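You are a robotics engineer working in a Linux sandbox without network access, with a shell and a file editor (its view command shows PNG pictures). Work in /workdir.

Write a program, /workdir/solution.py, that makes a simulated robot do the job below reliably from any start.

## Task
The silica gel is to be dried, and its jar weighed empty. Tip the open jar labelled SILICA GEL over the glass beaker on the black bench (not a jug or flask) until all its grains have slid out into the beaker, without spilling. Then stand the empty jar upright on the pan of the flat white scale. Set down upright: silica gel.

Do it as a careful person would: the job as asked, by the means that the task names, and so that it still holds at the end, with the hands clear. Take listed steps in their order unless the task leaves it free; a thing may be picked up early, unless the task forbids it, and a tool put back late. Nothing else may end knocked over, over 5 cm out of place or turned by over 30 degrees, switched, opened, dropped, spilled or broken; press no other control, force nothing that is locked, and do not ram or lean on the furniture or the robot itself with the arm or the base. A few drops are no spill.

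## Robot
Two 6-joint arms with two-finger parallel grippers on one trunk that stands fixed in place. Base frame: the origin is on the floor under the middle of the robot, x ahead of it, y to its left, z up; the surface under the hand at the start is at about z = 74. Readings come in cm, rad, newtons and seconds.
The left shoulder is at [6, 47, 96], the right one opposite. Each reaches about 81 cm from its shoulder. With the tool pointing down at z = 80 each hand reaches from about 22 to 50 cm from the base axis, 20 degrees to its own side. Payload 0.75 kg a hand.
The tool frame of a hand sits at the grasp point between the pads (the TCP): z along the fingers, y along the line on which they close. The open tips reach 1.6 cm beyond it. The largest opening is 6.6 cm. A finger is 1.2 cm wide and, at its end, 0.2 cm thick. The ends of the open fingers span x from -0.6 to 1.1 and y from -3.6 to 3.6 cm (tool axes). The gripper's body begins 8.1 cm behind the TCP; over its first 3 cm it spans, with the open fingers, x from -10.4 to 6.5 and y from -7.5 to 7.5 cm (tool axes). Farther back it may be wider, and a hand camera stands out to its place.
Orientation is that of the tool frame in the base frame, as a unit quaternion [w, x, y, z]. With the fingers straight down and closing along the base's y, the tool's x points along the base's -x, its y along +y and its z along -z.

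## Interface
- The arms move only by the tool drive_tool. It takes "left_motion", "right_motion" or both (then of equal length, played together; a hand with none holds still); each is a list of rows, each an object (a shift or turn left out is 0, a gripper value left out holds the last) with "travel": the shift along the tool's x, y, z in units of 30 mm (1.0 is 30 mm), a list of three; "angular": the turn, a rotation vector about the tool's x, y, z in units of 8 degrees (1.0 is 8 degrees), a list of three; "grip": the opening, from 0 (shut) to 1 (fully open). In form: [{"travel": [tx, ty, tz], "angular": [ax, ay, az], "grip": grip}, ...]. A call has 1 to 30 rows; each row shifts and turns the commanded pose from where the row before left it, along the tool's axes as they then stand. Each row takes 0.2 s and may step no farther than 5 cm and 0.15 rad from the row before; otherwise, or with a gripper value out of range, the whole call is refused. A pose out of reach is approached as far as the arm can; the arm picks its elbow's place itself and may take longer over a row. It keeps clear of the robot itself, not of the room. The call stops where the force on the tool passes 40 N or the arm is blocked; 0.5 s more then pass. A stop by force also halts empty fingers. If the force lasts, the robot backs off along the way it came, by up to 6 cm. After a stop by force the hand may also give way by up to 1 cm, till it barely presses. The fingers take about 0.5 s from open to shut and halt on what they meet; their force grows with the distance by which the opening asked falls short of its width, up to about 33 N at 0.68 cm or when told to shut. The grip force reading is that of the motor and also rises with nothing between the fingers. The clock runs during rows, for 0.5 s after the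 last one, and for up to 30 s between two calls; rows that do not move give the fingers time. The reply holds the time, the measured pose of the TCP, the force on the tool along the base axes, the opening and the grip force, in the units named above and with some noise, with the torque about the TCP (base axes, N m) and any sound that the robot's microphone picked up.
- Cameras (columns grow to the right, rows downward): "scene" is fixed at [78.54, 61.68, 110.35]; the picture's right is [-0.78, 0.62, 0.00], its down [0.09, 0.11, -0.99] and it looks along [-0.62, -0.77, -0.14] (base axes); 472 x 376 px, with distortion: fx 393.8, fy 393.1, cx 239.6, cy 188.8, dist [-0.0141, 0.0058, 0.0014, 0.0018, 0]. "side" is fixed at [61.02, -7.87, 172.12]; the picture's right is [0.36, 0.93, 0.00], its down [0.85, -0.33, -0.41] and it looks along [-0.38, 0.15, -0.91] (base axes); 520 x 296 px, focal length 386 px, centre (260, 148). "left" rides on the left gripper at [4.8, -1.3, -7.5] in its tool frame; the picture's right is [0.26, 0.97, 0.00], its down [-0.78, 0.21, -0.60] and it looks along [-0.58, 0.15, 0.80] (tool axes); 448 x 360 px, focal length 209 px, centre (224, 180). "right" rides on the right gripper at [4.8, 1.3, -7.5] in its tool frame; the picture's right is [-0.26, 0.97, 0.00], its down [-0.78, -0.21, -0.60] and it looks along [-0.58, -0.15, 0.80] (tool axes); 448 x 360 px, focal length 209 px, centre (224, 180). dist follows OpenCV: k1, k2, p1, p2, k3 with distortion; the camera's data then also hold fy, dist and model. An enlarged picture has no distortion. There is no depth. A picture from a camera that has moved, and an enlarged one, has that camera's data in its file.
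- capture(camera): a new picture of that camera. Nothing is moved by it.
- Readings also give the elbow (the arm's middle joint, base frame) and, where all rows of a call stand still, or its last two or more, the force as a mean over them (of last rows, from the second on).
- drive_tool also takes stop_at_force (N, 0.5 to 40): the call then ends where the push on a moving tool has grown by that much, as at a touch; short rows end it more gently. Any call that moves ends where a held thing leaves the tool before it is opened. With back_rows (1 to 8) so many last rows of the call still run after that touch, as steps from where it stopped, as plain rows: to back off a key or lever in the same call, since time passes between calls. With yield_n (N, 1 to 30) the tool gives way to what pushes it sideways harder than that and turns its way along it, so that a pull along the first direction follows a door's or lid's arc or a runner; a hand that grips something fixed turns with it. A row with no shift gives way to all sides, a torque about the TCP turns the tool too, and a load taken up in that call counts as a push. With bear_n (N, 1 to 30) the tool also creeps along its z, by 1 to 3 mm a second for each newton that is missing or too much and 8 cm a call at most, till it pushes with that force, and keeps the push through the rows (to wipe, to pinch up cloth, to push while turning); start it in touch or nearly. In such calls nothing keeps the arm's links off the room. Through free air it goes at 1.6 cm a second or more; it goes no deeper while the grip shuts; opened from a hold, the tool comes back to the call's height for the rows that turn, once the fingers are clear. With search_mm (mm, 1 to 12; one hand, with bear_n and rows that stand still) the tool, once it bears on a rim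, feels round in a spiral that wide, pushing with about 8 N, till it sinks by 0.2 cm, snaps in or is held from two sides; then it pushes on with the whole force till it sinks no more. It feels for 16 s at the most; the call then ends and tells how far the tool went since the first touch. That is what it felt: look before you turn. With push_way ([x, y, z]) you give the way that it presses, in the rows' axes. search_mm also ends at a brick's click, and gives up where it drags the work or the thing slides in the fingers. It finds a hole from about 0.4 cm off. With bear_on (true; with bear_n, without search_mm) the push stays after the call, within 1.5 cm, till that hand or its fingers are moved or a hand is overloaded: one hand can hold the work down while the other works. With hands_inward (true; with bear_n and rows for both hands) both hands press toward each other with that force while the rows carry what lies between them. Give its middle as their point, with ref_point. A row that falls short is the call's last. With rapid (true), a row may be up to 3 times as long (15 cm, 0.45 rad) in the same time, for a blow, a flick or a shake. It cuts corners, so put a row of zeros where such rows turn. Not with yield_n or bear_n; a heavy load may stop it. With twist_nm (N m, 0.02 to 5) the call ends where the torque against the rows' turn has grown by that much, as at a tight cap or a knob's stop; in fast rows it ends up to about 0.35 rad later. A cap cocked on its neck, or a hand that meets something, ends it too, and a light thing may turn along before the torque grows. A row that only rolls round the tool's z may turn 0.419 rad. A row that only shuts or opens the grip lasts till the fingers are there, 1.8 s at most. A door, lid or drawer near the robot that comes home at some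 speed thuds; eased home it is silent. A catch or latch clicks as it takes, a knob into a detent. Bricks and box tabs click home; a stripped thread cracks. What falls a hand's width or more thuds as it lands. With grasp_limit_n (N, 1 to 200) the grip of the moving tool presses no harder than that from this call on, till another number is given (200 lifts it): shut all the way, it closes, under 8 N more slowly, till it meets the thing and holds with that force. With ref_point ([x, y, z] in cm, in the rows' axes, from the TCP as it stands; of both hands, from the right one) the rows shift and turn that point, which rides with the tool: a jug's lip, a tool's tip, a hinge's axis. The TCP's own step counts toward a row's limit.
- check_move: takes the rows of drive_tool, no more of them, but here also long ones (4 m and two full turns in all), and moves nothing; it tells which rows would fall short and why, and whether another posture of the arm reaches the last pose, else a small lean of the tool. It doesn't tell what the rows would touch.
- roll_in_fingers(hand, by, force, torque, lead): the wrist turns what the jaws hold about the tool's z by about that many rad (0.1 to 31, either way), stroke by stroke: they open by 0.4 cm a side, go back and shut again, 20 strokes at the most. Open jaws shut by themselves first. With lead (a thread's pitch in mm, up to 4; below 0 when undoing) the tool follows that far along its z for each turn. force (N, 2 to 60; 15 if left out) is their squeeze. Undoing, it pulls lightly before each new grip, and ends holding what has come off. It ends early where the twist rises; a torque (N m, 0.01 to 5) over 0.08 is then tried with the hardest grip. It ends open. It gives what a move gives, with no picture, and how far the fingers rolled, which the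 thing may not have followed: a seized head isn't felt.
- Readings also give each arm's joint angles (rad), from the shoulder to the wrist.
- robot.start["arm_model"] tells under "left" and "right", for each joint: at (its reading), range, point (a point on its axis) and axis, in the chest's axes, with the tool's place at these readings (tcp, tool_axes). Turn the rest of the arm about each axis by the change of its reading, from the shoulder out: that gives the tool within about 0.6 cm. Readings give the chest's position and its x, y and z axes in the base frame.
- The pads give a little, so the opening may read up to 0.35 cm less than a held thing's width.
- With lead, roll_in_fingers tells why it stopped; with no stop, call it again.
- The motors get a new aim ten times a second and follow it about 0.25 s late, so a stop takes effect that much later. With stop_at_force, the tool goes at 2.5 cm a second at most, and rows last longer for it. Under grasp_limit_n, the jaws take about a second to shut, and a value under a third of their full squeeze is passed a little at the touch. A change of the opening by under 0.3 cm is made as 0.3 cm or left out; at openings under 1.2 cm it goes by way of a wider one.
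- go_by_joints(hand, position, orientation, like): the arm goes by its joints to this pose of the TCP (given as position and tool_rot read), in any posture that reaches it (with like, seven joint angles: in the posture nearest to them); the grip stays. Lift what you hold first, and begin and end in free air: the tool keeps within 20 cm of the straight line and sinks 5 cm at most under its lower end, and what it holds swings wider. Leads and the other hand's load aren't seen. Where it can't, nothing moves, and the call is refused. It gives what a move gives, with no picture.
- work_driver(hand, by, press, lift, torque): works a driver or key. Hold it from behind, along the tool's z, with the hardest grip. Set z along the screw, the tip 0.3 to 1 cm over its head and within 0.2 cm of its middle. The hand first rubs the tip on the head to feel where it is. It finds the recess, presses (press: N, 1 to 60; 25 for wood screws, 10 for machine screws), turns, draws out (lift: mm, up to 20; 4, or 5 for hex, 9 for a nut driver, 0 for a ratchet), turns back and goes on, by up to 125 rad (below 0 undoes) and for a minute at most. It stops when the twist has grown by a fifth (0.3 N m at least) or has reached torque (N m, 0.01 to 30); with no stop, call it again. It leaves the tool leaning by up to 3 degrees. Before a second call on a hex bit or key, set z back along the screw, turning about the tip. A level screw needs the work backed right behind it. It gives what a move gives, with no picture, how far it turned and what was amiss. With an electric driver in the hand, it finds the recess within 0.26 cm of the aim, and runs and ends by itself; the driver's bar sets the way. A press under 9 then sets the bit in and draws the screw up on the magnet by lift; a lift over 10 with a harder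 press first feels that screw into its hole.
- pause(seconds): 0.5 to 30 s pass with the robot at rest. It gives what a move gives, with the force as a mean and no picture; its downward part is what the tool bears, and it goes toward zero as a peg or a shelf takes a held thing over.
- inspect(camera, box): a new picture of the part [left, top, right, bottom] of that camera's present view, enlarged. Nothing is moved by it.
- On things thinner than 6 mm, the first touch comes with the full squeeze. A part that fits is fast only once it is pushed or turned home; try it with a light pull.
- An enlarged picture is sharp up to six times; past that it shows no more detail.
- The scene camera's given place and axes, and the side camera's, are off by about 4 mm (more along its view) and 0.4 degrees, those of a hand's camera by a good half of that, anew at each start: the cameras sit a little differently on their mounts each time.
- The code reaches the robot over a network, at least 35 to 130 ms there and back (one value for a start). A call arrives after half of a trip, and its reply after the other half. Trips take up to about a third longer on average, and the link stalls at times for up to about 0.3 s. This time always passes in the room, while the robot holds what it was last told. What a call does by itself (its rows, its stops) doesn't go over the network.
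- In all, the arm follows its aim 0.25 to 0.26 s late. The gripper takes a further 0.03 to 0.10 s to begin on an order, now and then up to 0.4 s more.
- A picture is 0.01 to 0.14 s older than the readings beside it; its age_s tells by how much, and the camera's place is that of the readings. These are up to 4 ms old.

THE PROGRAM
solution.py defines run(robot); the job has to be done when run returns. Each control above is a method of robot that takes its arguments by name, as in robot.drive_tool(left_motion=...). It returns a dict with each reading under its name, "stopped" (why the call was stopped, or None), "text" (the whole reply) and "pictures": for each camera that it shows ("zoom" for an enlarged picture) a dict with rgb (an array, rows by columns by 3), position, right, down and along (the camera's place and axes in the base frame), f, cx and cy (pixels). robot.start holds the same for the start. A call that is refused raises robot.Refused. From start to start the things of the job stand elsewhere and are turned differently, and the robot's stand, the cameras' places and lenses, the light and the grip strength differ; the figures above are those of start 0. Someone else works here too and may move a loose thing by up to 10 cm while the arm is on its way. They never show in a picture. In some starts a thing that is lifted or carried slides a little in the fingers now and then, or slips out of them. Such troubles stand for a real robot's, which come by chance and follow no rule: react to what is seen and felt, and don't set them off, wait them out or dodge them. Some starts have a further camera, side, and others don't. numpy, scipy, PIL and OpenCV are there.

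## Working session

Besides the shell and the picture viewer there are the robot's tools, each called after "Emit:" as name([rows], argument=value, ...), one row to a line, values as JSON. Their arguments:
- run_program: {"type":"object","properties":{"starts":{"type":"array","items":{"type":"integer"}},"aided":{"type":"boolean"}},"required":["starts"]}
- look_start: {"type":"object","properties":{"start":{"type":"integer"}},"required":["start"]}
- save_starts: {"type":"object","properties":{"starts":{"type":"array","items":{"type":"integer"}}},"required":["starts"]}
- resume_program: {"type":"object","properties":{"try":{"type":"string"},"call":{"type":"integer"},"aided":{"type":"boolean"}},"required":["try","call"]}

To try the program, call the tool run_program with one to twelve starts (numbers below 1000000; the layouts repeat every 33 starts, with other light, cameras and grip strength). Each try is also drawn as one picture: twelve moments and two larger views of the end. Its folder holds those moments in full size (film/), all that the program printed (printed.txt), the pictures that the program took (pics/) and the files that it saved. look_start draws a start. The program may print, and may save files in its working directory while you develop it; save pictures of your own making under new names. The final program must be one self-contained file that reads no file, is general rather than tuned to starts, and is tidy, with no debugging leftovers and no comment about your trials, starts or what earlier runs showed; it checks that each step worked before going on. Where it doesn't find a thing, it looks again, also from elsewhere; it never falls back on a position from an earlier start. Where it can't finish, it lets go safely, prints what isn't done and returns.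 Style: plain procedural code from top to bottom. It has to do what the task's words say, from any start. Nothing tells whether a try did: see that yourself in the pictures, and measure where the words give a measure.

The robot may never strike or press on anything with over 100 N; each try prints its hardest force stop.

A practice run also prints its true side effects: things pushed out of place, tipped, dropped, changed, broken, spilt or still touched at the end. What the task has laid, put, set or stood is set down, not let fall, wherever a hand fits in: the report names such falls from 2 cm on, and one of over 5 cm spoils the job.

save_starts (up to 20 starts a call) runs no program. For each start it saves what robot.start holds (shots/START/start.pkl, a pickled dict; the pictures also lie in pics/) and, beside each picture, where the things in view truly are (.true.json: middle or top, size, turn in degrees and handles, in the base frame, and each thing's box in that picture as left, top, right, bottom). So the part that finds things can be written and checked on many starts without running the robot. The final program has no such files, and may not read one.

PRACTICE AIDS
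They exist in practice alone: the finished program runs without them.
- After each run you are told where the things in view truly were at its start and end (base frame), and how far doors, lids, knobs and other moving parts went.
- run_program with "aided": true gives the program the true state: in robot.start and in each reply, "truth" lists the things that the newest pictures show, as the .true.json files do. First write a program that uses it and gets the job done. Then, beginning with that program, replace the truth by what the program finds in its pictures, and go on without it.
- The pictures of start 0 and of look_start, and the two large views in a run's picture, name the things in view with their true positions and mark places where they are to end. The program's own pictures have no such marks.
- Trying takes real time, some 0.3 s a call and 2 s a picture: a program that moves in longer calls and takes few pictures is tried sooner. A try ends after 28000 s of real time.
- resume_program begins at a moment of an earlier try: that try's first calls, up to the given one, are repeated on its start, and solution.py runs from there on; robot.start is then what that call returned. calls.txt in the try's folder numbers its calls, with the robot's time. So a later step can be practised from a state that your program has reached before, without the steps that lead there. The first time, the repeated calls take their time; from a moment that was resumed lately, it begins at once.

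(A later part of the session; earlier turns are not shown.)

```bash
cd /workdir; ls; wc -l src/*; cat build.sh; cat src/a_head.py src/dev_note.py src/b_motion.py src/c_camera.py
```

```text
anchor.py
base.py
build.sh
cal.pkl
core.py
dl.py
exp1.py
exp2.py
fitcal.py
kin.py
lib.py
lsstarts.py
mont.py
pics
runs
sfm.pkl
sfm.py
shots
solution.py
src
start0
t.py
v
  149 src/a_head.py
   89 src/b_motion.py
   60 src/c_camera.py
  139 src/d_vision.py
   21 src/dev_note.py
   87 src/e_bench.py
  155 src/f_track.py
  337 src/g_job.py
   27 src/x_collect.py
 1064 total
cd /workdir; cat src/a_head.py src/dev_note.py src/b_motion.py src/c_camera.py src/d_vision.py src/e_bench.py src/f_track.py src/g_job.py > solution.py
[ -n "$1" ] && echo "$1" >> solution.py
python3 -m pyflakes solution.py 2>/dev/null; python3 -c "import ast;ast.parse(open('solution.py').read())"
"""Pour the silica gel from its jar into the beaker, then stand the jar on the scale.

Lengths are in cm and angles in rad, in the base frame unless a name says otherwise.
"""
import cv2
import numpy as np
from scipy.ndimage import distance_transform_edt, map_coordinates
from scipy.optimize import least_squares
from scipy.spatial.transform import Rotation
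from scipy.special import ndtr

rad = np.radians
UP = np.array([0.0, 0.0, 1.0])
ZERO = np.zeros(3)

# The things. The jar is known by the blue ring on its neck, the beaker by its rim.
BENCH = 74.0
JAR_RADIUS, JAR_HEIGHT, MOUTH_RADIUS = 3.0, 9.3, 2.25
RING_RADIUS, RING_HEIGHT = 2.39, 7.7
RIM_RADIUS, RIM_HEIGHT = 3.45, 9.5
SCALE_LENGTH, SCALE_WIDTH, SCALE_HEIGHT, PAN_SHIFT = 22.0, 17.0, 1.8, 1.8
CLUTTER_HEIGHT = 4.5
GRIP_HEIGHT = 4.4

# Where the hands can work: patches that are searched for jar and beaker, and a map of the bench.
PATCHES, PATCH_RADIUS = [(48, 11), (48, -10), (48, 32)], 16.0
SCALE_FARTHEST = 52.0
MAP_STEP = 0.5
MAP = np.mgrid[10:70:MAP_STEP, -50:50:MAP_STEP]

# The robot.
HANDS = ("left", "right")
SIDE = {"left": -1, "right": 1}
SHOULDER = {"left": np.array([6.0, 47.0, 96.0]), "right": np.array([6.0, -47.0, 96.0])}
UPPER_ARM, FOREARM, HAND_LENGTH, ELBOW_KINK = np.hypot(30, 6), 30.0, 19.97, np.arctan2(30, 6)
TOOL_IN_WRIST = np.array([[0.0, 0, 1], [0, 1, 0], [-1, 0, 0]])
JOINT_LOW = np.array([-3.0, -1.75, 0.45, -2.95, -1.75, -3.02])
JOINT_HIGH = np.array([3.0, 1.19, 3.0, 2.95, 2.1, 3.02])
JOINT_SAG = rad([0, 1.15, 0.27, 0, 0.25, 0])
JOINT_FRICTION = rad([0.25, 0.9, 0.5, 0, 0.45, 0.5])
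PLATFORM_EDGE, PLATFORM_TOP = 18.0, 83.3
# Boxes round the fingers, rail, cameras and wrist: x from, x to, half width, z from, z to (tool axes).
HAND_BOXES = [(-0.8, 1.2, 4.0, -1.5, 1.7), (-2.2, 2.2, 6.0, -8.0, -4.0), (-3.3, 2.4, 7.5, -11.2, -8.0),
              (3.5, 6.6, 2.6, -9.5, -8.0), (-11.0, -3.0, 2.5, -14.0, -8.1), (-3.5, 3.0, 3.2, -24.0, -11.0)]
HAND_POINTS = np.array([(x, y, z) for x0, x1, w, z0, z1 in HAND_BOXES for x in np.linspace(x0, x1, 3)
                        for y in np.linspace(-w, w, 5) for z in np.linspace(z0, z1, 2 + int((z1 - z0) / 4))])

# What is estimated from the pictures: joint offsets, camera errors, where jar and beaker stand, and
# how the jar sits in the hand (its ring in tool axes, its pitch and its lean toward a finger).
SLOT = {"left": slice(0, 6), "right": slice(6, 12), "left camera": slice(12, 18), "right camera": slice(18, 24),
        "scene camera": slice(24, 30), "side camera": slice(30, 36), "jar": slice(36, 38), "beaker": slice(38, 40),
        "held": slice(40, 45)}
FIRST_SPREAD = np.r_[np.tile(rad([2.5, 2.5, 2.5, 3, 4, 3]), 2), np.tile([0.22] * 3 + [rad(0.25)] * 3, 2),
                     np.tile([0.4, 0.4, 0.7] + [rad(0.4)] * 3, 2), [3.0] * 4, [1.0, 0.1, 1.0, 0.12, 0.03]]
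OFFSET_DRIFT = rad(0.3)
SURPRISE = 25.0

# The way in to a standing jar, as distances behind and above the place of the grip.
WAY_IN = [(6.0, 10.0), (4.5, 6.5), (3.3, 1.5), (0.0, 0.0)]
POUR_TILT = rad(155)


# ---------------------------------------------------------------- geometry

def unit(v):
    return v / np.linalg.norm(v)


def about(axis, angle):
    """Rotation matrix about the x, y or z axis (0, 1 or 2)."""
    i, j = (axis + 1) % 3, (axis + 2) % 3
    turn = np.eye(3)
    turn[i, i] = turn[j, j] = np.cos(angle)
    turn[j, i] = np.sin(angle)
    turn[i, j] = -np.sin(angle)
    return turn


def turned(vector):
    return Rotation.from_rotvec(vector).as_matrix()


def circle(middle, radius, axis=UP, count=72):
    first = unit(np.cross(axis, [0.3, 0.5, 0.81]))
    angles = np.linspace(0, 2 * np.pi, count, endpoint=False)
    return middle + radius * (np.outer(np.cos(angles), first) + np.outer(np.sin(angles), np.cross(axis, first)))


def above(place, height):
    return np.array([place[0], place[1], BENCH + height])


def forward(hand, joints):
    """Place and axes of the tool at these six joint angles."""
    side = SIDE[hand]
    base = about(2, side * joints[0])
    fore = base @ about(1, joints[1] + joints[2] - np.pi / 2)
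    axes = fore @ about(0, side * joints[3]) @ about(1, joints[4]) @ about(0, side * joints[5]) @ TOOL_IN_WRIST
    elbow = SHOULDER[hand] + UPPER_ARM * (base @ about(1, joints[1] - ELBOW_KINK))[:, 0]
    return elbow + FOREARM * fore[:, 0] + HAND_LENGTH * axes[:, 2], axes


def inverse(hand, place, axes, bent):
    """Joint angles for a tool pose, or None. The wrist is bent down (1), up (-1) or in the arm's plane (0)."""
    wrist = place - HAND_LENGTH * axes[:, 2] - SHOULDER[hand]
    out, far = np.hypot(wrist[0], wrist[1]), np.linalg.norm(wrist)
    if not 5 < far < UPPER_ARM + FOREARM:
        return None
    heading = np.arctan2(wrist[1], wrist[0])
    rise = np.arctan2(wrist[2], out) + np.arccos((UPPER_ARM ** 2 + far ** 2 - FOREARM ** 2) / (2 * UPPER_ARM * far))
    slope = -np.arctan2(wrist[2] - UPPER_ARM * np.sin(rise), out - UPPER_ARM * np.cos(rise))
    rest = (about(2, heading) @ about(1, slope)).T @ axes @ TOOL_IN_WRIST.T
    twist = np.arctan2(bent * rest[1, 0], -bent * rest[2, 0]) if bent else 0.0
    rest = about(0, -twist) @ rest
    bend = np.arctan2(-rest[2, 0], rest[0, 0])
    rest = about(1, -bend) @ rest
    side, lift = SIDE[hand], ELBOW_KINK - rise
    return np.array([side * heading, lift, slope + np.pi / 2 - lift, side * twist, bend,
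                     side * np.arctan2(rest[2, 1], rest[1, 1])])


def heading_to(hand, place):
    return np.arctan2(place[1] - SHOULDER[hand][1], place[0] - SHOULDER[hand][0])


def tool_axes(yaw, pitch, roll):
    """At pitch 0 the fingers lie level; at roll 0 they close level, with the hand's camera below them."""
    return about(2, yaw) @ about(1, pitch) @ about(0, roll) @ TOOL_IN_WRIST


def posture(arm, target, pitch, roll=0.0, swerve=0.0, point=ZERO):
    """Joint readings that bring a point of the tool to the target, or None if it is out of reach.

    The fingers point away from the shoulder, turned from that by swerve about the vertical.
    """
    hand, place = arm["hand"], target
    for _ in range(5):
        axes = tool_axes(heading_to(hand, place) + swerve, pitch, roll)
        place = target - axes @ point
    joints = inverse(hand, place, axes, 0 if swerve == 0 else 1 if pitch > rad(55) else -1)
    if joints is None:
        return None
    joints = joints - arm["offset"]
    return joints if np.all((joints > JOINT_LOW) & (joints < JOINT_HIGH)) else None


def pose(arm, joints=None):
    """True pose of the tool, as far as the joints' offsets are known."""
    return forward(arm["hand"], (arm["joints"] if joints is None else joints) + arm["offset"])


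import pickle, time
np.set_printoptions(precision=2, suppress=True, linewidth=220)
DEV = {'log': None, 'truth': {}, 'shots': [], 't': 0}
def note(*a, quiet=False, reply=None):
    if reply is not None:
        DEV['t'] = reply['time_s']; DEV['reply'] = reply
        for t in reply.get('truth') or []: DEV['truth'][t['name']] = t
        if not a[2] and not a[3]: return
    if DEV['log'] is None: DEV['log'] = open('log.txt', 'w')
    print('%5.1f' % DEV['t'], *[round(float(x), 2) if isinstance(x, (float, np.floating)) else x for x in a], file=DEV['log'], flush=True)
def keep(shot, tag, **k):
    if shot is None: return
    s = dict(shot, tag=tag, t=DEV['t'], truth=dict(DEV['truth']), **k); s['rgb'] = cv2.imencode('.png', s['rgb'])[1]
    with open('shots.pkl', 'ab') as f: pickle.dump(s, f)
DEV['hide'] = []
def report(world, thing, good):
    m, a = expected(world, thing); t = DEV['truth'].get('lab beaker' if thing == 'beaker' else 'silica gel jar')
    c = m - a * (4.75 if thing == 'beaker' else 3.05)
    note('  =', thing, good, c, 'tilt %.0f' % np.degrees(np.arccos(a[2])), *(('ERR', c - t['centre'], 'tilt', t['tilt']) if t else ()), *(('in hand', world['state'][40:43], np.degrees(world['state'][43:45])) if thing == 'held' else ()))


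# ---------------------------------------------------------------- moving

def read(world, reply):
    for hand, arm in world["arms"].items():
        joints = np.delete(reply[hand + "_joint angles"], 2)
        world["spread"][SLOT[hand], SLOT[hand]] += np.diag(OFFSET_DRIFT ** 2 * abs(joints - arm.get("joints", joints)))
        arm["joints"] = joints
        arm["gap"] = reply[hand + "_finger_gap"]
    note('  t', reply['time_s'], reply['stopped'] or '', [l for l in reply['text'].split('\n') if not l.startswith(('left', 'right', 'chest', 'time'))], quiet=True, reply=reply)


def aim_for(arm, joints, before):
    """What to command so that the soft joints come to rest at these readings."""
    arm["way"] = np.where(abs(joints - before) > 0.0012, np.sign(joints - before), arm["way"])
    return joints + np.where(arm["way"] > 0, arm["lag"][0], arm["lag"][1])


def learn_lag(arm, before):
    lag = arm["aim"] - arm["joints"]
    for j in (0, 1, 2, 4, 5):
        if (arm["joints"][j] - before[j]) * arm["way"][j] > 0.004 and abs(lag[j]) < 0.05:
            arm["lag"][int(arm["way"][j] < 0), j] = lag[j]


def glide(world, arm, path, step=1.5, turn=0.08, learn=True):
    """Drive through a list of joint postures in short rows. Tells whether the arm got through."""
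    hand, rows = arm["hand"], []
    before = last = arm["joints"]
    for joints in path:
        aim, last = aim_for(arm, joints, last), joints
        (place, axes), (end, end_axes) = forward(hand, arm["aim"]), forward(hand, aim)
        angle = Rotation.from_matrix(axes.T @ end_axes).magnitude()
        count = 1 + int(max(np.linalg.norm(end - place) / step, angle / turn, abs(aim - arm["aim"]).max() / 0.14))
        for k in range(1, count + 1):
            end, end_axes = forward(hand, arm["aim"] + (aim - arm["aim"]) * k / count)
            rows.append({"travel": (axes.T @ (end - place) / 3).tolist(),
                         "angular": (Rotation.from_matrix(axes.T @ end_axes).as_rotvec() / rad(8)).tolist()})
            place, axes = end, end_axes
        arm["aim"] = aim
    for first in range(0, len(rows), 30):
        reply = world["robot"].drive_tool(**{hand + "_motion": rows[first:first + 30]})
        read(world, reply)
        if reply["stopped"]:
            arm["aim"] = arm["joints"]
            return False
    if learn:
        learn_lag(arm, before)
    return True


def settle(world, arm, joints, step=1.0):
    """Glide to a posture and make up once for what is missing. Gives the distance that remains."""
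    for _ in range(2):
        through = glide(world, arm, [joints], step)
        miss = np.linalg.norm(pose(arm)[0] - pose(arm, joints)[0])
        if miss < 0.15 or miss > 1.2 or not through:
            break
    return miss


def swing(world, arm, joints):
    """Go to a posture by the joints, through free air."""
    before = arm["joints"]
    aim = aim_for(arm, joints, before)
    place, axes = forward(arm["hand"], aim)
    try:
        reply = world["robot"].go_by_joints(hand=arm["hand"], position=place.tolist(), like=np.insert(aim, 2, 0).tolist(),
                                            orientation=np.roll(Rotation.from_matrix(axes).as_quat(), 1).tolist())
    except world["robot"].Refused as why:
        note('refused', why)
        return glide(world, arm, [joints], 2.5, 0.12)
    read(world, reply)
    arm["aim"] = arm["joints"] if reply["stopped"] else aim
    learn_lag(arm, before)
    return not reply["stopped"]


def set_grip(world, arm, opening):
    read(world, world["robot"].drive_tool(**{arm["hand"] + "_motion": [{"grip": opening}]}))


def park(world, arm):
    """Put a hand out of the way, where its camera overlooks the bench."""
    side = SIDE[arm["hand"]]
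    joints = posture(arm, np.array([33.0, -34.0 * side, BENCH + 36]), rad(68), 0, side * rad(40))
    if abs(joints - arm["joints"]).max() > 0.2:
        swing(world, arm, joints)


# ---------------------------------------------------------------- cameras

def camera_axes(picture):
    return np.array([picture["right"], picture["down"], picture["along"]], float).T


def placed(world, shot):
    """The shot with its camera where it truly is, as far as the errors of mount and joints are known."""
    name = shot["camera"]
    error = world["state"][SLOT[name + " camera"]]
    place, axes = shot["read place"] + shot["read axes"] @ error[:3], shot["read axes"] @ turned(error[3:])
    if name in HANDS:
        (read_place, read_axes), (true_place, true_axes) = forward(name, shot["joints"]), pose(world["arms"][name], shot["joints"])
        turn = true_axes @ read_axes.T
        place, axes = true_place + turn @ (place - read_place), turn @ axes
    return dict(shot, place=place, axes=axes)


def as_shot(world, name, picture):
    shot = {key: picture[key] for key in ("rgb", "f", "cx", "cy")}
    shot.update({"camera": name, "read place": np.array(picture["position"], float), "read axes": camera_axes(picture),
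                 "joints": world["arms"][name]["joints"] if name in HANDS else None})
    return placed(world, shot)


def project(shot, points):
    local = (points - shot["place"]) @ shot["axes"]
    return local[..., :2] / np.maximum(local[..., 2:], 0.5) * shot["f"] + [shot["cx"], shot["cy"]]


def depth(shot, point):
    return (point - shot["place"]) @ shot["axes"][:, 2]


def whole_view(world, name):
    """The camera's present view, without taking a picture."""
    first = world["first shots"][name]
    if name not in HANDS:
        return placed(world, first)
    joints = world["arms"][name]["joints"]
    (first_place, first_axes), (place, axes) = forward(name, first["joints"]), forward(name, joints)
    turn = axes @ first_axes.T
    return placed(world, {**first, "joints": joints, "read axes": turn @ first["read axes"],
                          "read place": place + turn @ (first["read place"] - first_place)})


def look(world, name, middle, radius, axis=UP):
    """An enlarged picture of a disc in the room, or None if this camera doesn't have it in view."""
    view = whole_view(world, name)
    if depth(view, middle) < 3:
        return None
    size = np.array(view["rgb"].shape[1::-1])
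    pixels = project(view, np.vstack([circle(middle + k * axis, radius, axis, 24) for k in (-1.5, 1.5)]))
    low, high = np.clip(pixels.min(0), 0, size), np.clip(pixels.max(0), 0, size)
    if (high - low).min() < 3.5 * view["f"] / depth(view, middle) or (high - low).min() < 12:
        return None
    box = [int(v) for v in (*low, *high)]
    return as_shot(world, name, world["robot"].inspect(camera=name, box=box)["pictures"]["zoom"])
```

```bash
cd /workdir; cat src/d_vision.py src/e_bench.py
```

```text
# ---------------------------------------------------------------- finding circles in a picture

def blurred(image, sigma):
    return cv2.GaussianBlur(image, (0, 0), max(sigma, 0.6))


def sample(image, pixels):
    return map_coordinates(image, [pixels[..., 1] - 0.5, pixels[..., 0] - 0.5], order=1)


def blueness(shot):
    """How blue each pixel is once the colour cast is taken out: 0 for grey, about 0.5 for the ring."""
    colour = blurred(shot["rgb"].astype(np.float32), 0.8) + 1
    lit = colour[(colour.min(2) > 20) & (colour.max(2) < 245)][::7]
    if len(lit) > 100:
        colour = colour / np.median(lit / lit.mean(1, keepdims=True), 0).astype(np.float32)
    return (colour[..., 2] - colour[..., 0]) / (colour[..., 2] + colour[..., 0] + 12)


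def ring_in_view(shot, middle, axis):
    """Which points of the ring are not behind the jar's own glass."""
    points = circle(middle, RING_RADIUS, axis)
    rays = shot["place"] - points
    rays /= np.linalg.norm(rays, axis=1, keepdims=True)
    way = points[:, None] + rays[:, None] * np.linspace(0.2, 6, 24)[:, None] - middle
    height = way @ axis
    out = np.linalg.norm(way - height[..., None] * axis, axis=2)
    inside = (height < JAR_HEIGHT - RING_HEIGHT) & (out < np.interp(height, [-0.85, -0.27], [JAR_RADIUS, MOUTH_RADIUS]))
    return ~inside.any(1)


def candidates(shot, middle, axis, across, along):
    """Places to try: a disc round the middle, on a few levels along the axis."""
    step = max(0.25, across / 55)
    first = unit(np.cross(axis, [0.3, 0.5, 0.81]))
    a, b = np.mgrid[-across:across + 0.01:step, -across:across + 0.01:step]
    disc = (a[..., None] * first + b[..., None] * np.cross(axis, first))[np.hypot(a, b) <= across]
    count = int(along / max(0.25, 0.035 * abs((shot["place"] - middle) @ axis)) + 0.5)
    return [middle + disc + level * axis for level in (np.linspace(-along, along, 2 * count + 1) if count else [0])]


def best_candidate(levels, score):
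    scores = [score(level) for level in levels]
    k = int(np.argmax([s.max() for s in scores]))
    return levels[k][scores[k].argmax()]


def find_ring(shot, middle, axis, across, along):
    """Middle and axis of the jar's ring near an expected place, with how well it fits (0 to 1), or None."""
    blue = blueness(shot)
    scale = shot["f"] / depth(shot, middle)
    mask = np.clip((blue - 0.06) / 0.12, 0, 1)
    line = blurred(mask, 0.12 * scale) - blurred(mask, 0.6 * scale)
    outline = circle(ZERO, RING_RADIUS, axis)[ring_in_view(shot, middle, axis)][::2]
    start = best_candidate(candidates(shot, middle, axis, across, along),
                           lambda places: sample(line, project(shot, places[:, None] + outline)).mean(1))
    fit = np.r_[start, ZERO]
    for blur in (0.2, 0.08):
        points = circle(fit[:3], RING_RADIUS, turned(fit[3:]) @ axis)
        scale = shot["f"] / depth(shot, fit[:3])
        if scale < 0:
            return None
        width, soft = 0.15 * shot["f"] / depth(shot, points), np.hypot(blur * scale, 1.0)
        strength = np.where(ring_in_view(shot, fit[:3], turned(fit[3:]) @ axis), 1.0, 0.25)
        band = np.zeros(blue.shape, np.uint8)
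        cv2.polylines(band, [project(shot, points).astype(np.int32)], True, 1, int((0.6 + 4 * blur) * scale) + 3)
        rows, columns = np.nonzero(band)
        skip = max(1, len(rows) // 1200)
        rows, columns = rows[::skip], columns[::skip]
        values = blue[rows, columns]
        if (values > 0.12).sum() < 20:
            return None
        seen = blurred(np.clip(1.6 * blue / np.median(values[values > 0.12]) - 0.3, 0, 1), blur * scale)[rows, columns]

        def misfit(x):
            ends = project(shot, circle(x[:3], RING_RADIUS, turned(x[3:]) @ axis))
            edge = np.roll(ends, -1, 0) - ends
            dx, dy = columns[:, None] + 0.5 - ends[:, 0], rows[:, None] + 0.5 - ends[:, 1]
            part = np.clip((dx * edge[:, 0] + dy * edge[:, 1]) / (edge ** 2).sum(1), 0, 1)
            gap = np.hypot(dx - part * edge[:, 0], dy - part * edge[:, 1]) - width
            drawn = 0
            for level in np.unique(strength):
                near = gap[:, strength == level].min(1)
                drawn = np.maximum(drawn, level * (ndtr(-near / soft) - ndtr((-near - 2 * width.mean()) / soft)))
            return drawn - seen

        fit = least_squares(lambda x: np.r_[misfit(x) * 100 / np.sqrt(len(rows)), x[3:] / 0.12, (x[:3] - start) / (0.1 * depth(shot, start))],
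                            fit, x_scale=[1, 1, 1, 0.2, 0.2, 0.2], max_nfev=12, ftol=1e-4).x
    return fit[:3], turned(fit[3:]) @ axis, 1 - (misfit(fit) ** 2).sum() / (seen ** 2).sum()


def edge_field(shot, scale, reach):
    """Two images that give, at twice its angle, how clearly each pixel lies on a line or an edge."""
    grey = blurred(np.log(shot["rgb"].astype(np.float32).mean(2) + 25), 0.035 * scale)
    dy, dx = np.gradient(grey)
    xx, yy, xy = (blurred(image, max(1.0, reach * scale)) for image in (dx * dx, dy * dy, dx * dy))
    total = xx + yy + 3 * np.percentile(xx + yy, 35) + 1e-6
    return (xx - yy) / total, 2 * xy / total


def along_edges(shot, field, points):
    """For each point of closed curves, how well an edge in the picture runs along them (-1 to 1)."""
    pixels = project(shot, points)
    way = np.roll(pixels, -1, -2) - np.roll(pixels, 1, -2)
    dx, dy = way[..., 0], way[..., 1]
    return (sample(field[0], pixels) * (dy * dy - dx * dx) - sample(field[1], pixels) * 2 * dx * dy) / (dx * dx + dy * dy + 1e-9)


def find_rim(shot, middle, axis, across, along, jar):
    """Middle and axis of the beaker's rim near an expected place, with how much of it shows (0 to 1)."""
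    scale = shot["f"] / depth(shot, middle)
    field = edge_field(shot, scale, 0.14)
    outline = circle(ZERO, RIM_RADIUS, axis, 36)
    start = best_candidate(candidates(shot, middle, axis, across, along),
                           lambda places: along_edges(shot, field, places[:, None] + outline).mean(1)
                           - (np.linalg.norm(places[:, :2] - jar, axis=1) < 5.5))
    fit = np.r_[start, ZERO]
    grey = np.log(shot["rgb"].astype(np.float32).mean(2) + 25)
    for reach in (0.45, 0.3):
        scale = shot["f"] / max(depth(shot, fit[:3]), 3)
        pixels = project(shot, circle(fit[:3], RIM_RADIUS, turned(fit[3:]) @ axis, 144))
        normal = (np.roll(pixels, -1, 0) - np.roll(pixels, 1, 0)) @ [[0, 1], [-1, 0]]
        normal /= np.linalg.norm(normal, axis=1, keepdims=True) + 1e-9
        steps = np.linspace(-reach, reach, 25) * scale
        strip = sample(grey, pixels[:, None] + normal[:, None] * steps[:, None])
        strip = sum(np.roll(strip, k, 0) for k in range(-2, 3))
        energy = np.gradient(strip, axis=1) ** 2 * np.hanning(27)[1:-1] + 1e-9
        marks = pixels + normal * ((energy @ steps) / energy.sum(1))[:, None]
        weight = np.clip(along_edges(shot, field, circle(fit[:3], RIM_RADIUS, turned(fit[3:]) @ axis, 144)), 0.05, 1)

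        def misfit(x):
            off = ((project(shot, circle(x[:3], RIM_RADIUS, turned(x[3:]) @ axis, 144)) - marks) * normal).sum(1)
            return np.r_[off * weight / scale / 0.2, x[3:] / 0.04, (x[:3] - start) / (0.1 * depth(shot, start))]

        fit = least_squares(misfit, fit, x_scale=[1, 1, 1, 0.2, 0.2, 0.2], loss="soft_l1", f_scale=0.4, max_nfev=15).x
    axis = turned(fit[3:]) @ axis
    return fit[:3], axis, along_edges(shot, field, circle(fit[:3], RIM_RADIUS, axis, 144)).mean()


# ---------------------------------------------------------------- the scale and what else lies on the bench

def white_from_above(shot, height):
    """The picture laid onto a level plane: 1 where it is white, 0 where dark, nan outside of it."""
    grey = shot["rgb"].astype(np.float32).mean(2)
    white = np.clip((grey / np.percentile(grey, 99) - 0.4) / 0.25, 0, 1)
    pixels = project(shot, np.dstack([*MAP, np.full_like(MAP[0], BENCH + height)]))
    return map_coordinates(white, [pixels[..., 1] - 0.5, pixels[..., 0] - 0.5], order=1, cval=np.nan)


def from_scale(x, y, middle, yaw):
    """How far places lie outside the scale's outline (below 0: inside), and how far along it."""
    along = (x - middle[0]) * np.cos(yaw) + (y - middle[1]) * np.sin(yaw)
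    across = (y - middle[1]) * np.cos(yaw) - (x - middle[0]) * np.sin(yaw)
    a, b = abs(along) - SCALE_LENGTH / 2 + 2, abs(across) - SCALE_WIDTH / 2 + 2
    return np.hypot(np.maximum(a, 0), np.maximum(b, 0)) + np.minimum(np.maximum(a, b), 0) - 2, along


def find_scale(shots):
    """The scale as a white plate with dark round it: middle, yaw away from its display, fit (0 to 1), and
    a map of how white the bench is."""
    tops = np.array([white_from_above(shot, SCALE_HEIGHT) for shot in shots])
    rounds = np.fmin(tops, [white_from_above(shot, 0) for shot in shots])
    views = np.maximum((~np.isnan(tops)).sum(0), 1)
    top, beside = (np.nansum(maps, 0).astype(np.float32) / views for maps in (tops, rounds))
    x, y = np.mgrid[-16:16.1:MAP_STEP, -16:16.1:MAP_STEP]
    best = (-np.inf,)
    for yaw in rad(np.arange(-90, 90, 3)):
        out = from_scale(x, y, ZERO, yaw)[0]
        inner, outer = np.exp(-((out + 0.8) / 0.6) ** 2) + 0.15 * (out < -1), np.exp(-((out - 0.8) / 0.6) ** 2)
        score = cv2.filter2D(top, -1, inner / inner.sum(), borderType=cv2.BORDER_CONSTANT)
        score -= cv2.filter2D(beside, -1, outer / outer.sum(), borderType=cv2.BORDER_CONSTANT)
        score[MAP[0] > SCALE_FARTHEST] = -1
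        k = score.argmax()
        best = max(best, (score.flat[k], MAP[0].flat[k], MAP[1].flat[k], yaw))
    fit, middle, yaw = best[0], np.array(best[1:3]), best[3]
    out, along = from_scale(*MAP, middle, yaw)
    brightest = np.nan_to_num(tops).max(0)
    if brightest[(out < -1.5) & (along > 6)].mean() < brightest[(out < -1.5) & (along < -6)].mean():
        yaw += np.pi
    return middle, yaw, fit, top


def map_bench(world, cameras):
    """Find the scale, and take whatever else is white near it for something in the way."""
    shots = [shot for shot in (look(world, name, above((36, -8), 0), 36) for name in cameras) if shot]
    for shot in shots: keep(shot, 'bench')
    if not shots:
        return False
    middle, yaw, fit, white = find_scale(shots)
    note('scale', middle, np.degrees(yaw), fit, 'true', DEV['truth'].get('bench scale', {}).get('centre'))
    if fit < 0.4:
        return False
    world["scale"] = middle, yaw
    clutter = (white > 0.6) & (from_scale(*MAP, middle, yaw)[0] > 1.5)
    for thing in ("jar", "beaker"):
        place = world["state"][SLOT[thing]]
        clutter &= np.hypot(MAP[0] - place[0], MAP[1] - place[1]) > 4.6
    world["room"] = MAP_STEP * distance_transform_edt(~cv2.erode(clutter.astype(np.uint8), np.ones((2, 2))).astype(bool))
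    np.save('room%d.npy' % DEV['t'], world["room"])
    return True


def pan_middle(world):
    middle, yaw = world["scale"]
    return middle + PAN_SHIFT * np.array([np.cos(yaw), np.sin(yaw)])


def floor_at(world, place):
    """Height over the bench of what a thing stands on there."""
    return SCALE_HEIGHT if "scale" in world and from_scale(*place[:2], *world["scale"])[0] < 0 else 0.0


def clearance(world, points):
    """The least distance of these points from the bench, the robot's platform and the things."""
    x, y, height = points[:, 0], points[:, 1], points[:, 2] - BENCH
    room = map_coordinates(world["room"], [(x - MAP[0][0, 0]) / MAP_STEP, (y - MAP[1][0, 0]) / MAP_STEP], order=1, mode="nearest")
    blocks = [(x - PLATFORM_EDGE, PLATFORM_TOP - BENCH), (from_scale(x, y, *world["scale"])[0], SCALE_HEIGHT), (room, CLUTTER_HEIGHT),
              (np.linalg.norm(points[:, :2] - world["state"][SLOT["beaker"]], axis=1) - RIM_RADIUS - 0.8, RIM_HEIGHT + 0.4)]
    return min(height.min(), *(np.hypot(np.maximum(beside, 0), np.maximum(height - top, 0)).min() for beside, top in blocks))


def hand_clearance(world, arm, joints):
    place, axes = pose(arm, joints)
    return clearance(world, place + HAND_POINTS @ axes.T)
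```

```bash
cd /workdir; cat src/f_track.py
```

```text
# ---------------------------------------------------------------- keeping track of the things

def make_world(robot):
    state = np.zeros(len(FIRST_SPREAD))
    world = {"robot": robot, "state": state, "spread": np.diag(FIRST_SPREAD ** 2), "holder": None, "found": set(),
             "arms": {hand: {"hand": hand, "offset": state[SLOT[hand]], "way": np.ones(6), "practised": False,
                             "lag": np.array([JOINT_FRICTION - JOINT_SAG, -JOINT_FRICTION - JOINT_SAG])} for hand in HANDS}}
    read(world, robot.start)
    for arm in world["arms"].values():
        arm["aim"] = arm["joints"]
    pictures = robot.start["pictures"]
    world["cameras"] = [name for name in ("side", "scene", "right", "left") if name in pictures and name not in DEV['hide']]
    world["first shots"] = {name: as_shot(world, name, pictures[name]) for name in world["cameras"]}
    return world


def others(world, arm):
    return [name for name in world["cameras"] if name != arm["hand"]]


def in_hand(world):
    """The held jar in tool axes: the middle of its ring, its axis and its pitch."""
    x, y, z, pitch, lean = world["state"][SLOT["held"]]
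    return np.array([x, y, z]), unit(np.array([-np.cos(pitch), lean, -np.sin(pitch)])), pitch


def expected(world, thing):
    """Middle and axis of the circle by which the thing is known."""
    if thing == "held":
        (place, axes), (ring, axis, _) = pose(world["holder"]), in_hand(world)
        return place + axes @ ring, axes @ axis
    place = world["state"][SLOT[thing]]
    return above(place, RIM_HEIGHT if thing == "beaker" else world["jar floor"] + RING_HEIGHT), UP


def in_camera(world, shot, thing):
    shot, (middle, axis) = placed(world, shot), expected(world, thing)
    return (middle - shot["place"]) @ shot["axes"], axis @ shot["axes"]


def slopes(world, function):
    """A function's value at the present estimate, and its derivatives by each estimated number."""
    value, columns = function(), []
    for k in range(len(world["state"])):
        world["state"][k] += 1e-5
        columns.append((function() - value) / 1e-5)
        world["state"][k] -= 1e-5
    return value, np.array(columns).T


def misfit_of(world, sighting):
    """By how many of its own standard errors a sighting differs from the estimate."""
    (middle, axis), seen = in_camera(world, sighting["shot"], sighting["thing"]), sighting["middle"]
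    far = np.linalg.norm(seen)
    rough = 1 + 8 * max(0.0, (0.65 if sighting["thing"] == "beaker" else 0.88) - sighting["fit"])
    aside = 0.1 + 0.003 * far if sighting["shot"]["camera"] in HANDS else 0.05 + 0.0012 * far
    away, lean = (0.1 + 0.025 * far, 0.1) if sighting["thing"] == "beaker" else (0.12 + 0.012 * far, 0.045)
    return np.r_[(unit(middle) * far - seen) / aside, (np.linalg.norm(middle) - far) / away, (axis - sighting["axis"]) / lean] / rough


def surprise(world, sighting):
    error, slope = slopes(world, lambda: misfit_of(world, sighting))
    return error @ np.linalg.solve(slope @ world["spread"] @ slope.T + np.eye(len(error)), error)


def take_in(world, sighting):
    """One update of an iterated Kalman filter."""
    state, spread, before = world["state"], world["spread"], world["state"].copy()
    for _ in range(2):
        error, slope = slopes(world, lambda: misfit_of(world, sighting))
        gain = spread @ slope.T @ np.linalg.inv(slope @ spread @ slope.T + np.eye(len(error)))
        state[:] = before - gain @ (error + slope @ (before - state))
    spread -= gain @ slope @ spread
    spread[:] = (spread + spread.T) / 2


def loosen(world, thing, values=None):
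    """Forget how well the thing's place was known."""
    slot = SLOT[thing]
    world["spread"][slot], world["spread"][:, slot] = 0, 0
    world["spread"][slot, slot] = np.diag(FIRST_SPREAD[slot] ** 2)
    if values is not None:
        world["state"][slot] = values
    if thing == "jar":
        world["jar floor"] = floor_at(world, world["state"][slot])


def sight(world, name, thing, least_reach=2.5):
    """Look for the thing round its expected place with one camera."""
    view = whole_view(world, name)
    slope = slopes(world, lambda: in_camera(world, view, thing)[0])[1]
    doubt = slope @ world["spread"] @ slope.T
    middle, axis = expected(world, thing)
    across = max(least_reach, min(10.0, 1.5 + 2.2 * np.sqrt(np.linalg.eigvalsh(doubt)[-1])))
    along = min(6.0, 0.2 + 2.2 * np.sqrt((axis @ view["axes"]) @ doubt @ (axis @ view["axes"])))
    shot = look(world, name, middle, across + 3, axis)
    if shot is None:
        return None
    if thing == "beaker":
        jar = world["state"][SLOT["jar"]] if "jar" in world["found"] else np.full(2, np.inf)
        found = find_rim(shot, middle, axis, across, along, jar)
    else:
        found = find_ring(shot, middle, axis, across, along)
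    keep(shot, thing, found=found, middle=middle, axis=axis, across=across, along=along)
    if found is None or found[2] < (0.5 if thing == "beaker" else 0.68) or found[1] @ axis < 0.85:
        note('   ', name, thing, 'nothing', found[2] if found else None, across, along)
        return None
    return {"shot": shot, "thing": thing, "fit": found[2], "place": found[0],
            "middle": (found[0] - shot["place"]) @ shot["axes"], "axis": found[1] @ shot["axes"]}


def observe(world, thing, cameras):
    """Look at the thing where it should be, and improve all estimates. Gives the number of good views."""
    if thing == "held":
        loosen(world, thing)
    sightings = [s for s in (sight(world, name, thing) for name in cameras) if s]
    if 2 * sum(surprise(world, s) > SURPRISE for s in sightings) >= len(sightings) > 0:
        note('    LOOSEN', thing)
        loosen(world, thing)
    good = 0
    for sighting in sorted(sightings, key=lambda s: -s["fit"]):
        note('   ', sighting['shot']['camera'], thing, 'fit', sighting['fit'], 'surprise', surprise(world, sighting), sighting['place'])
        if surprise(world, sighting) < SURPRISE:
            take_in(world, sighting)
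            good += 1
    report(world, thing, good)
    return good


def search(world, thing, cameras):
    """Look for the jar or the beaker all over the bench, first where it last was."""
    last = [world["state"][SLOT[thing]].copy()] if world["state"][SLOT[thing]].any() else []
    world["found"].discard(thing)
    for patch in last + PATCHES:
        for name in cameras:
            loosen(world, thing, patch)
            world["spread"][SLOT[thing], SLOT[thing]] = 0
            sighting = sight(world, name, thing, PATCH_RADIUS)
            if sighting is None:
                continue
            loosen(world, thing, sighting["place"][:2])
            before = world["state"].copy(), world["spread"].copy()
            if observe(world, thing, cameras) >= min(2, len(cameras) - 1):
                world["found"].add(thing)
                return True
            world["state"][:], world["spread"][:] = before
    loosen(world, thing, last[0] if last else 0)
    return False


def locate(world, thing, cameras):
    """Confirm where the jar or the beaker stands; search if it isn't there."""
    return (thing in world["found"] and observe(world, thing, cameras) > 0) or search(world, thing, cameras)
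```

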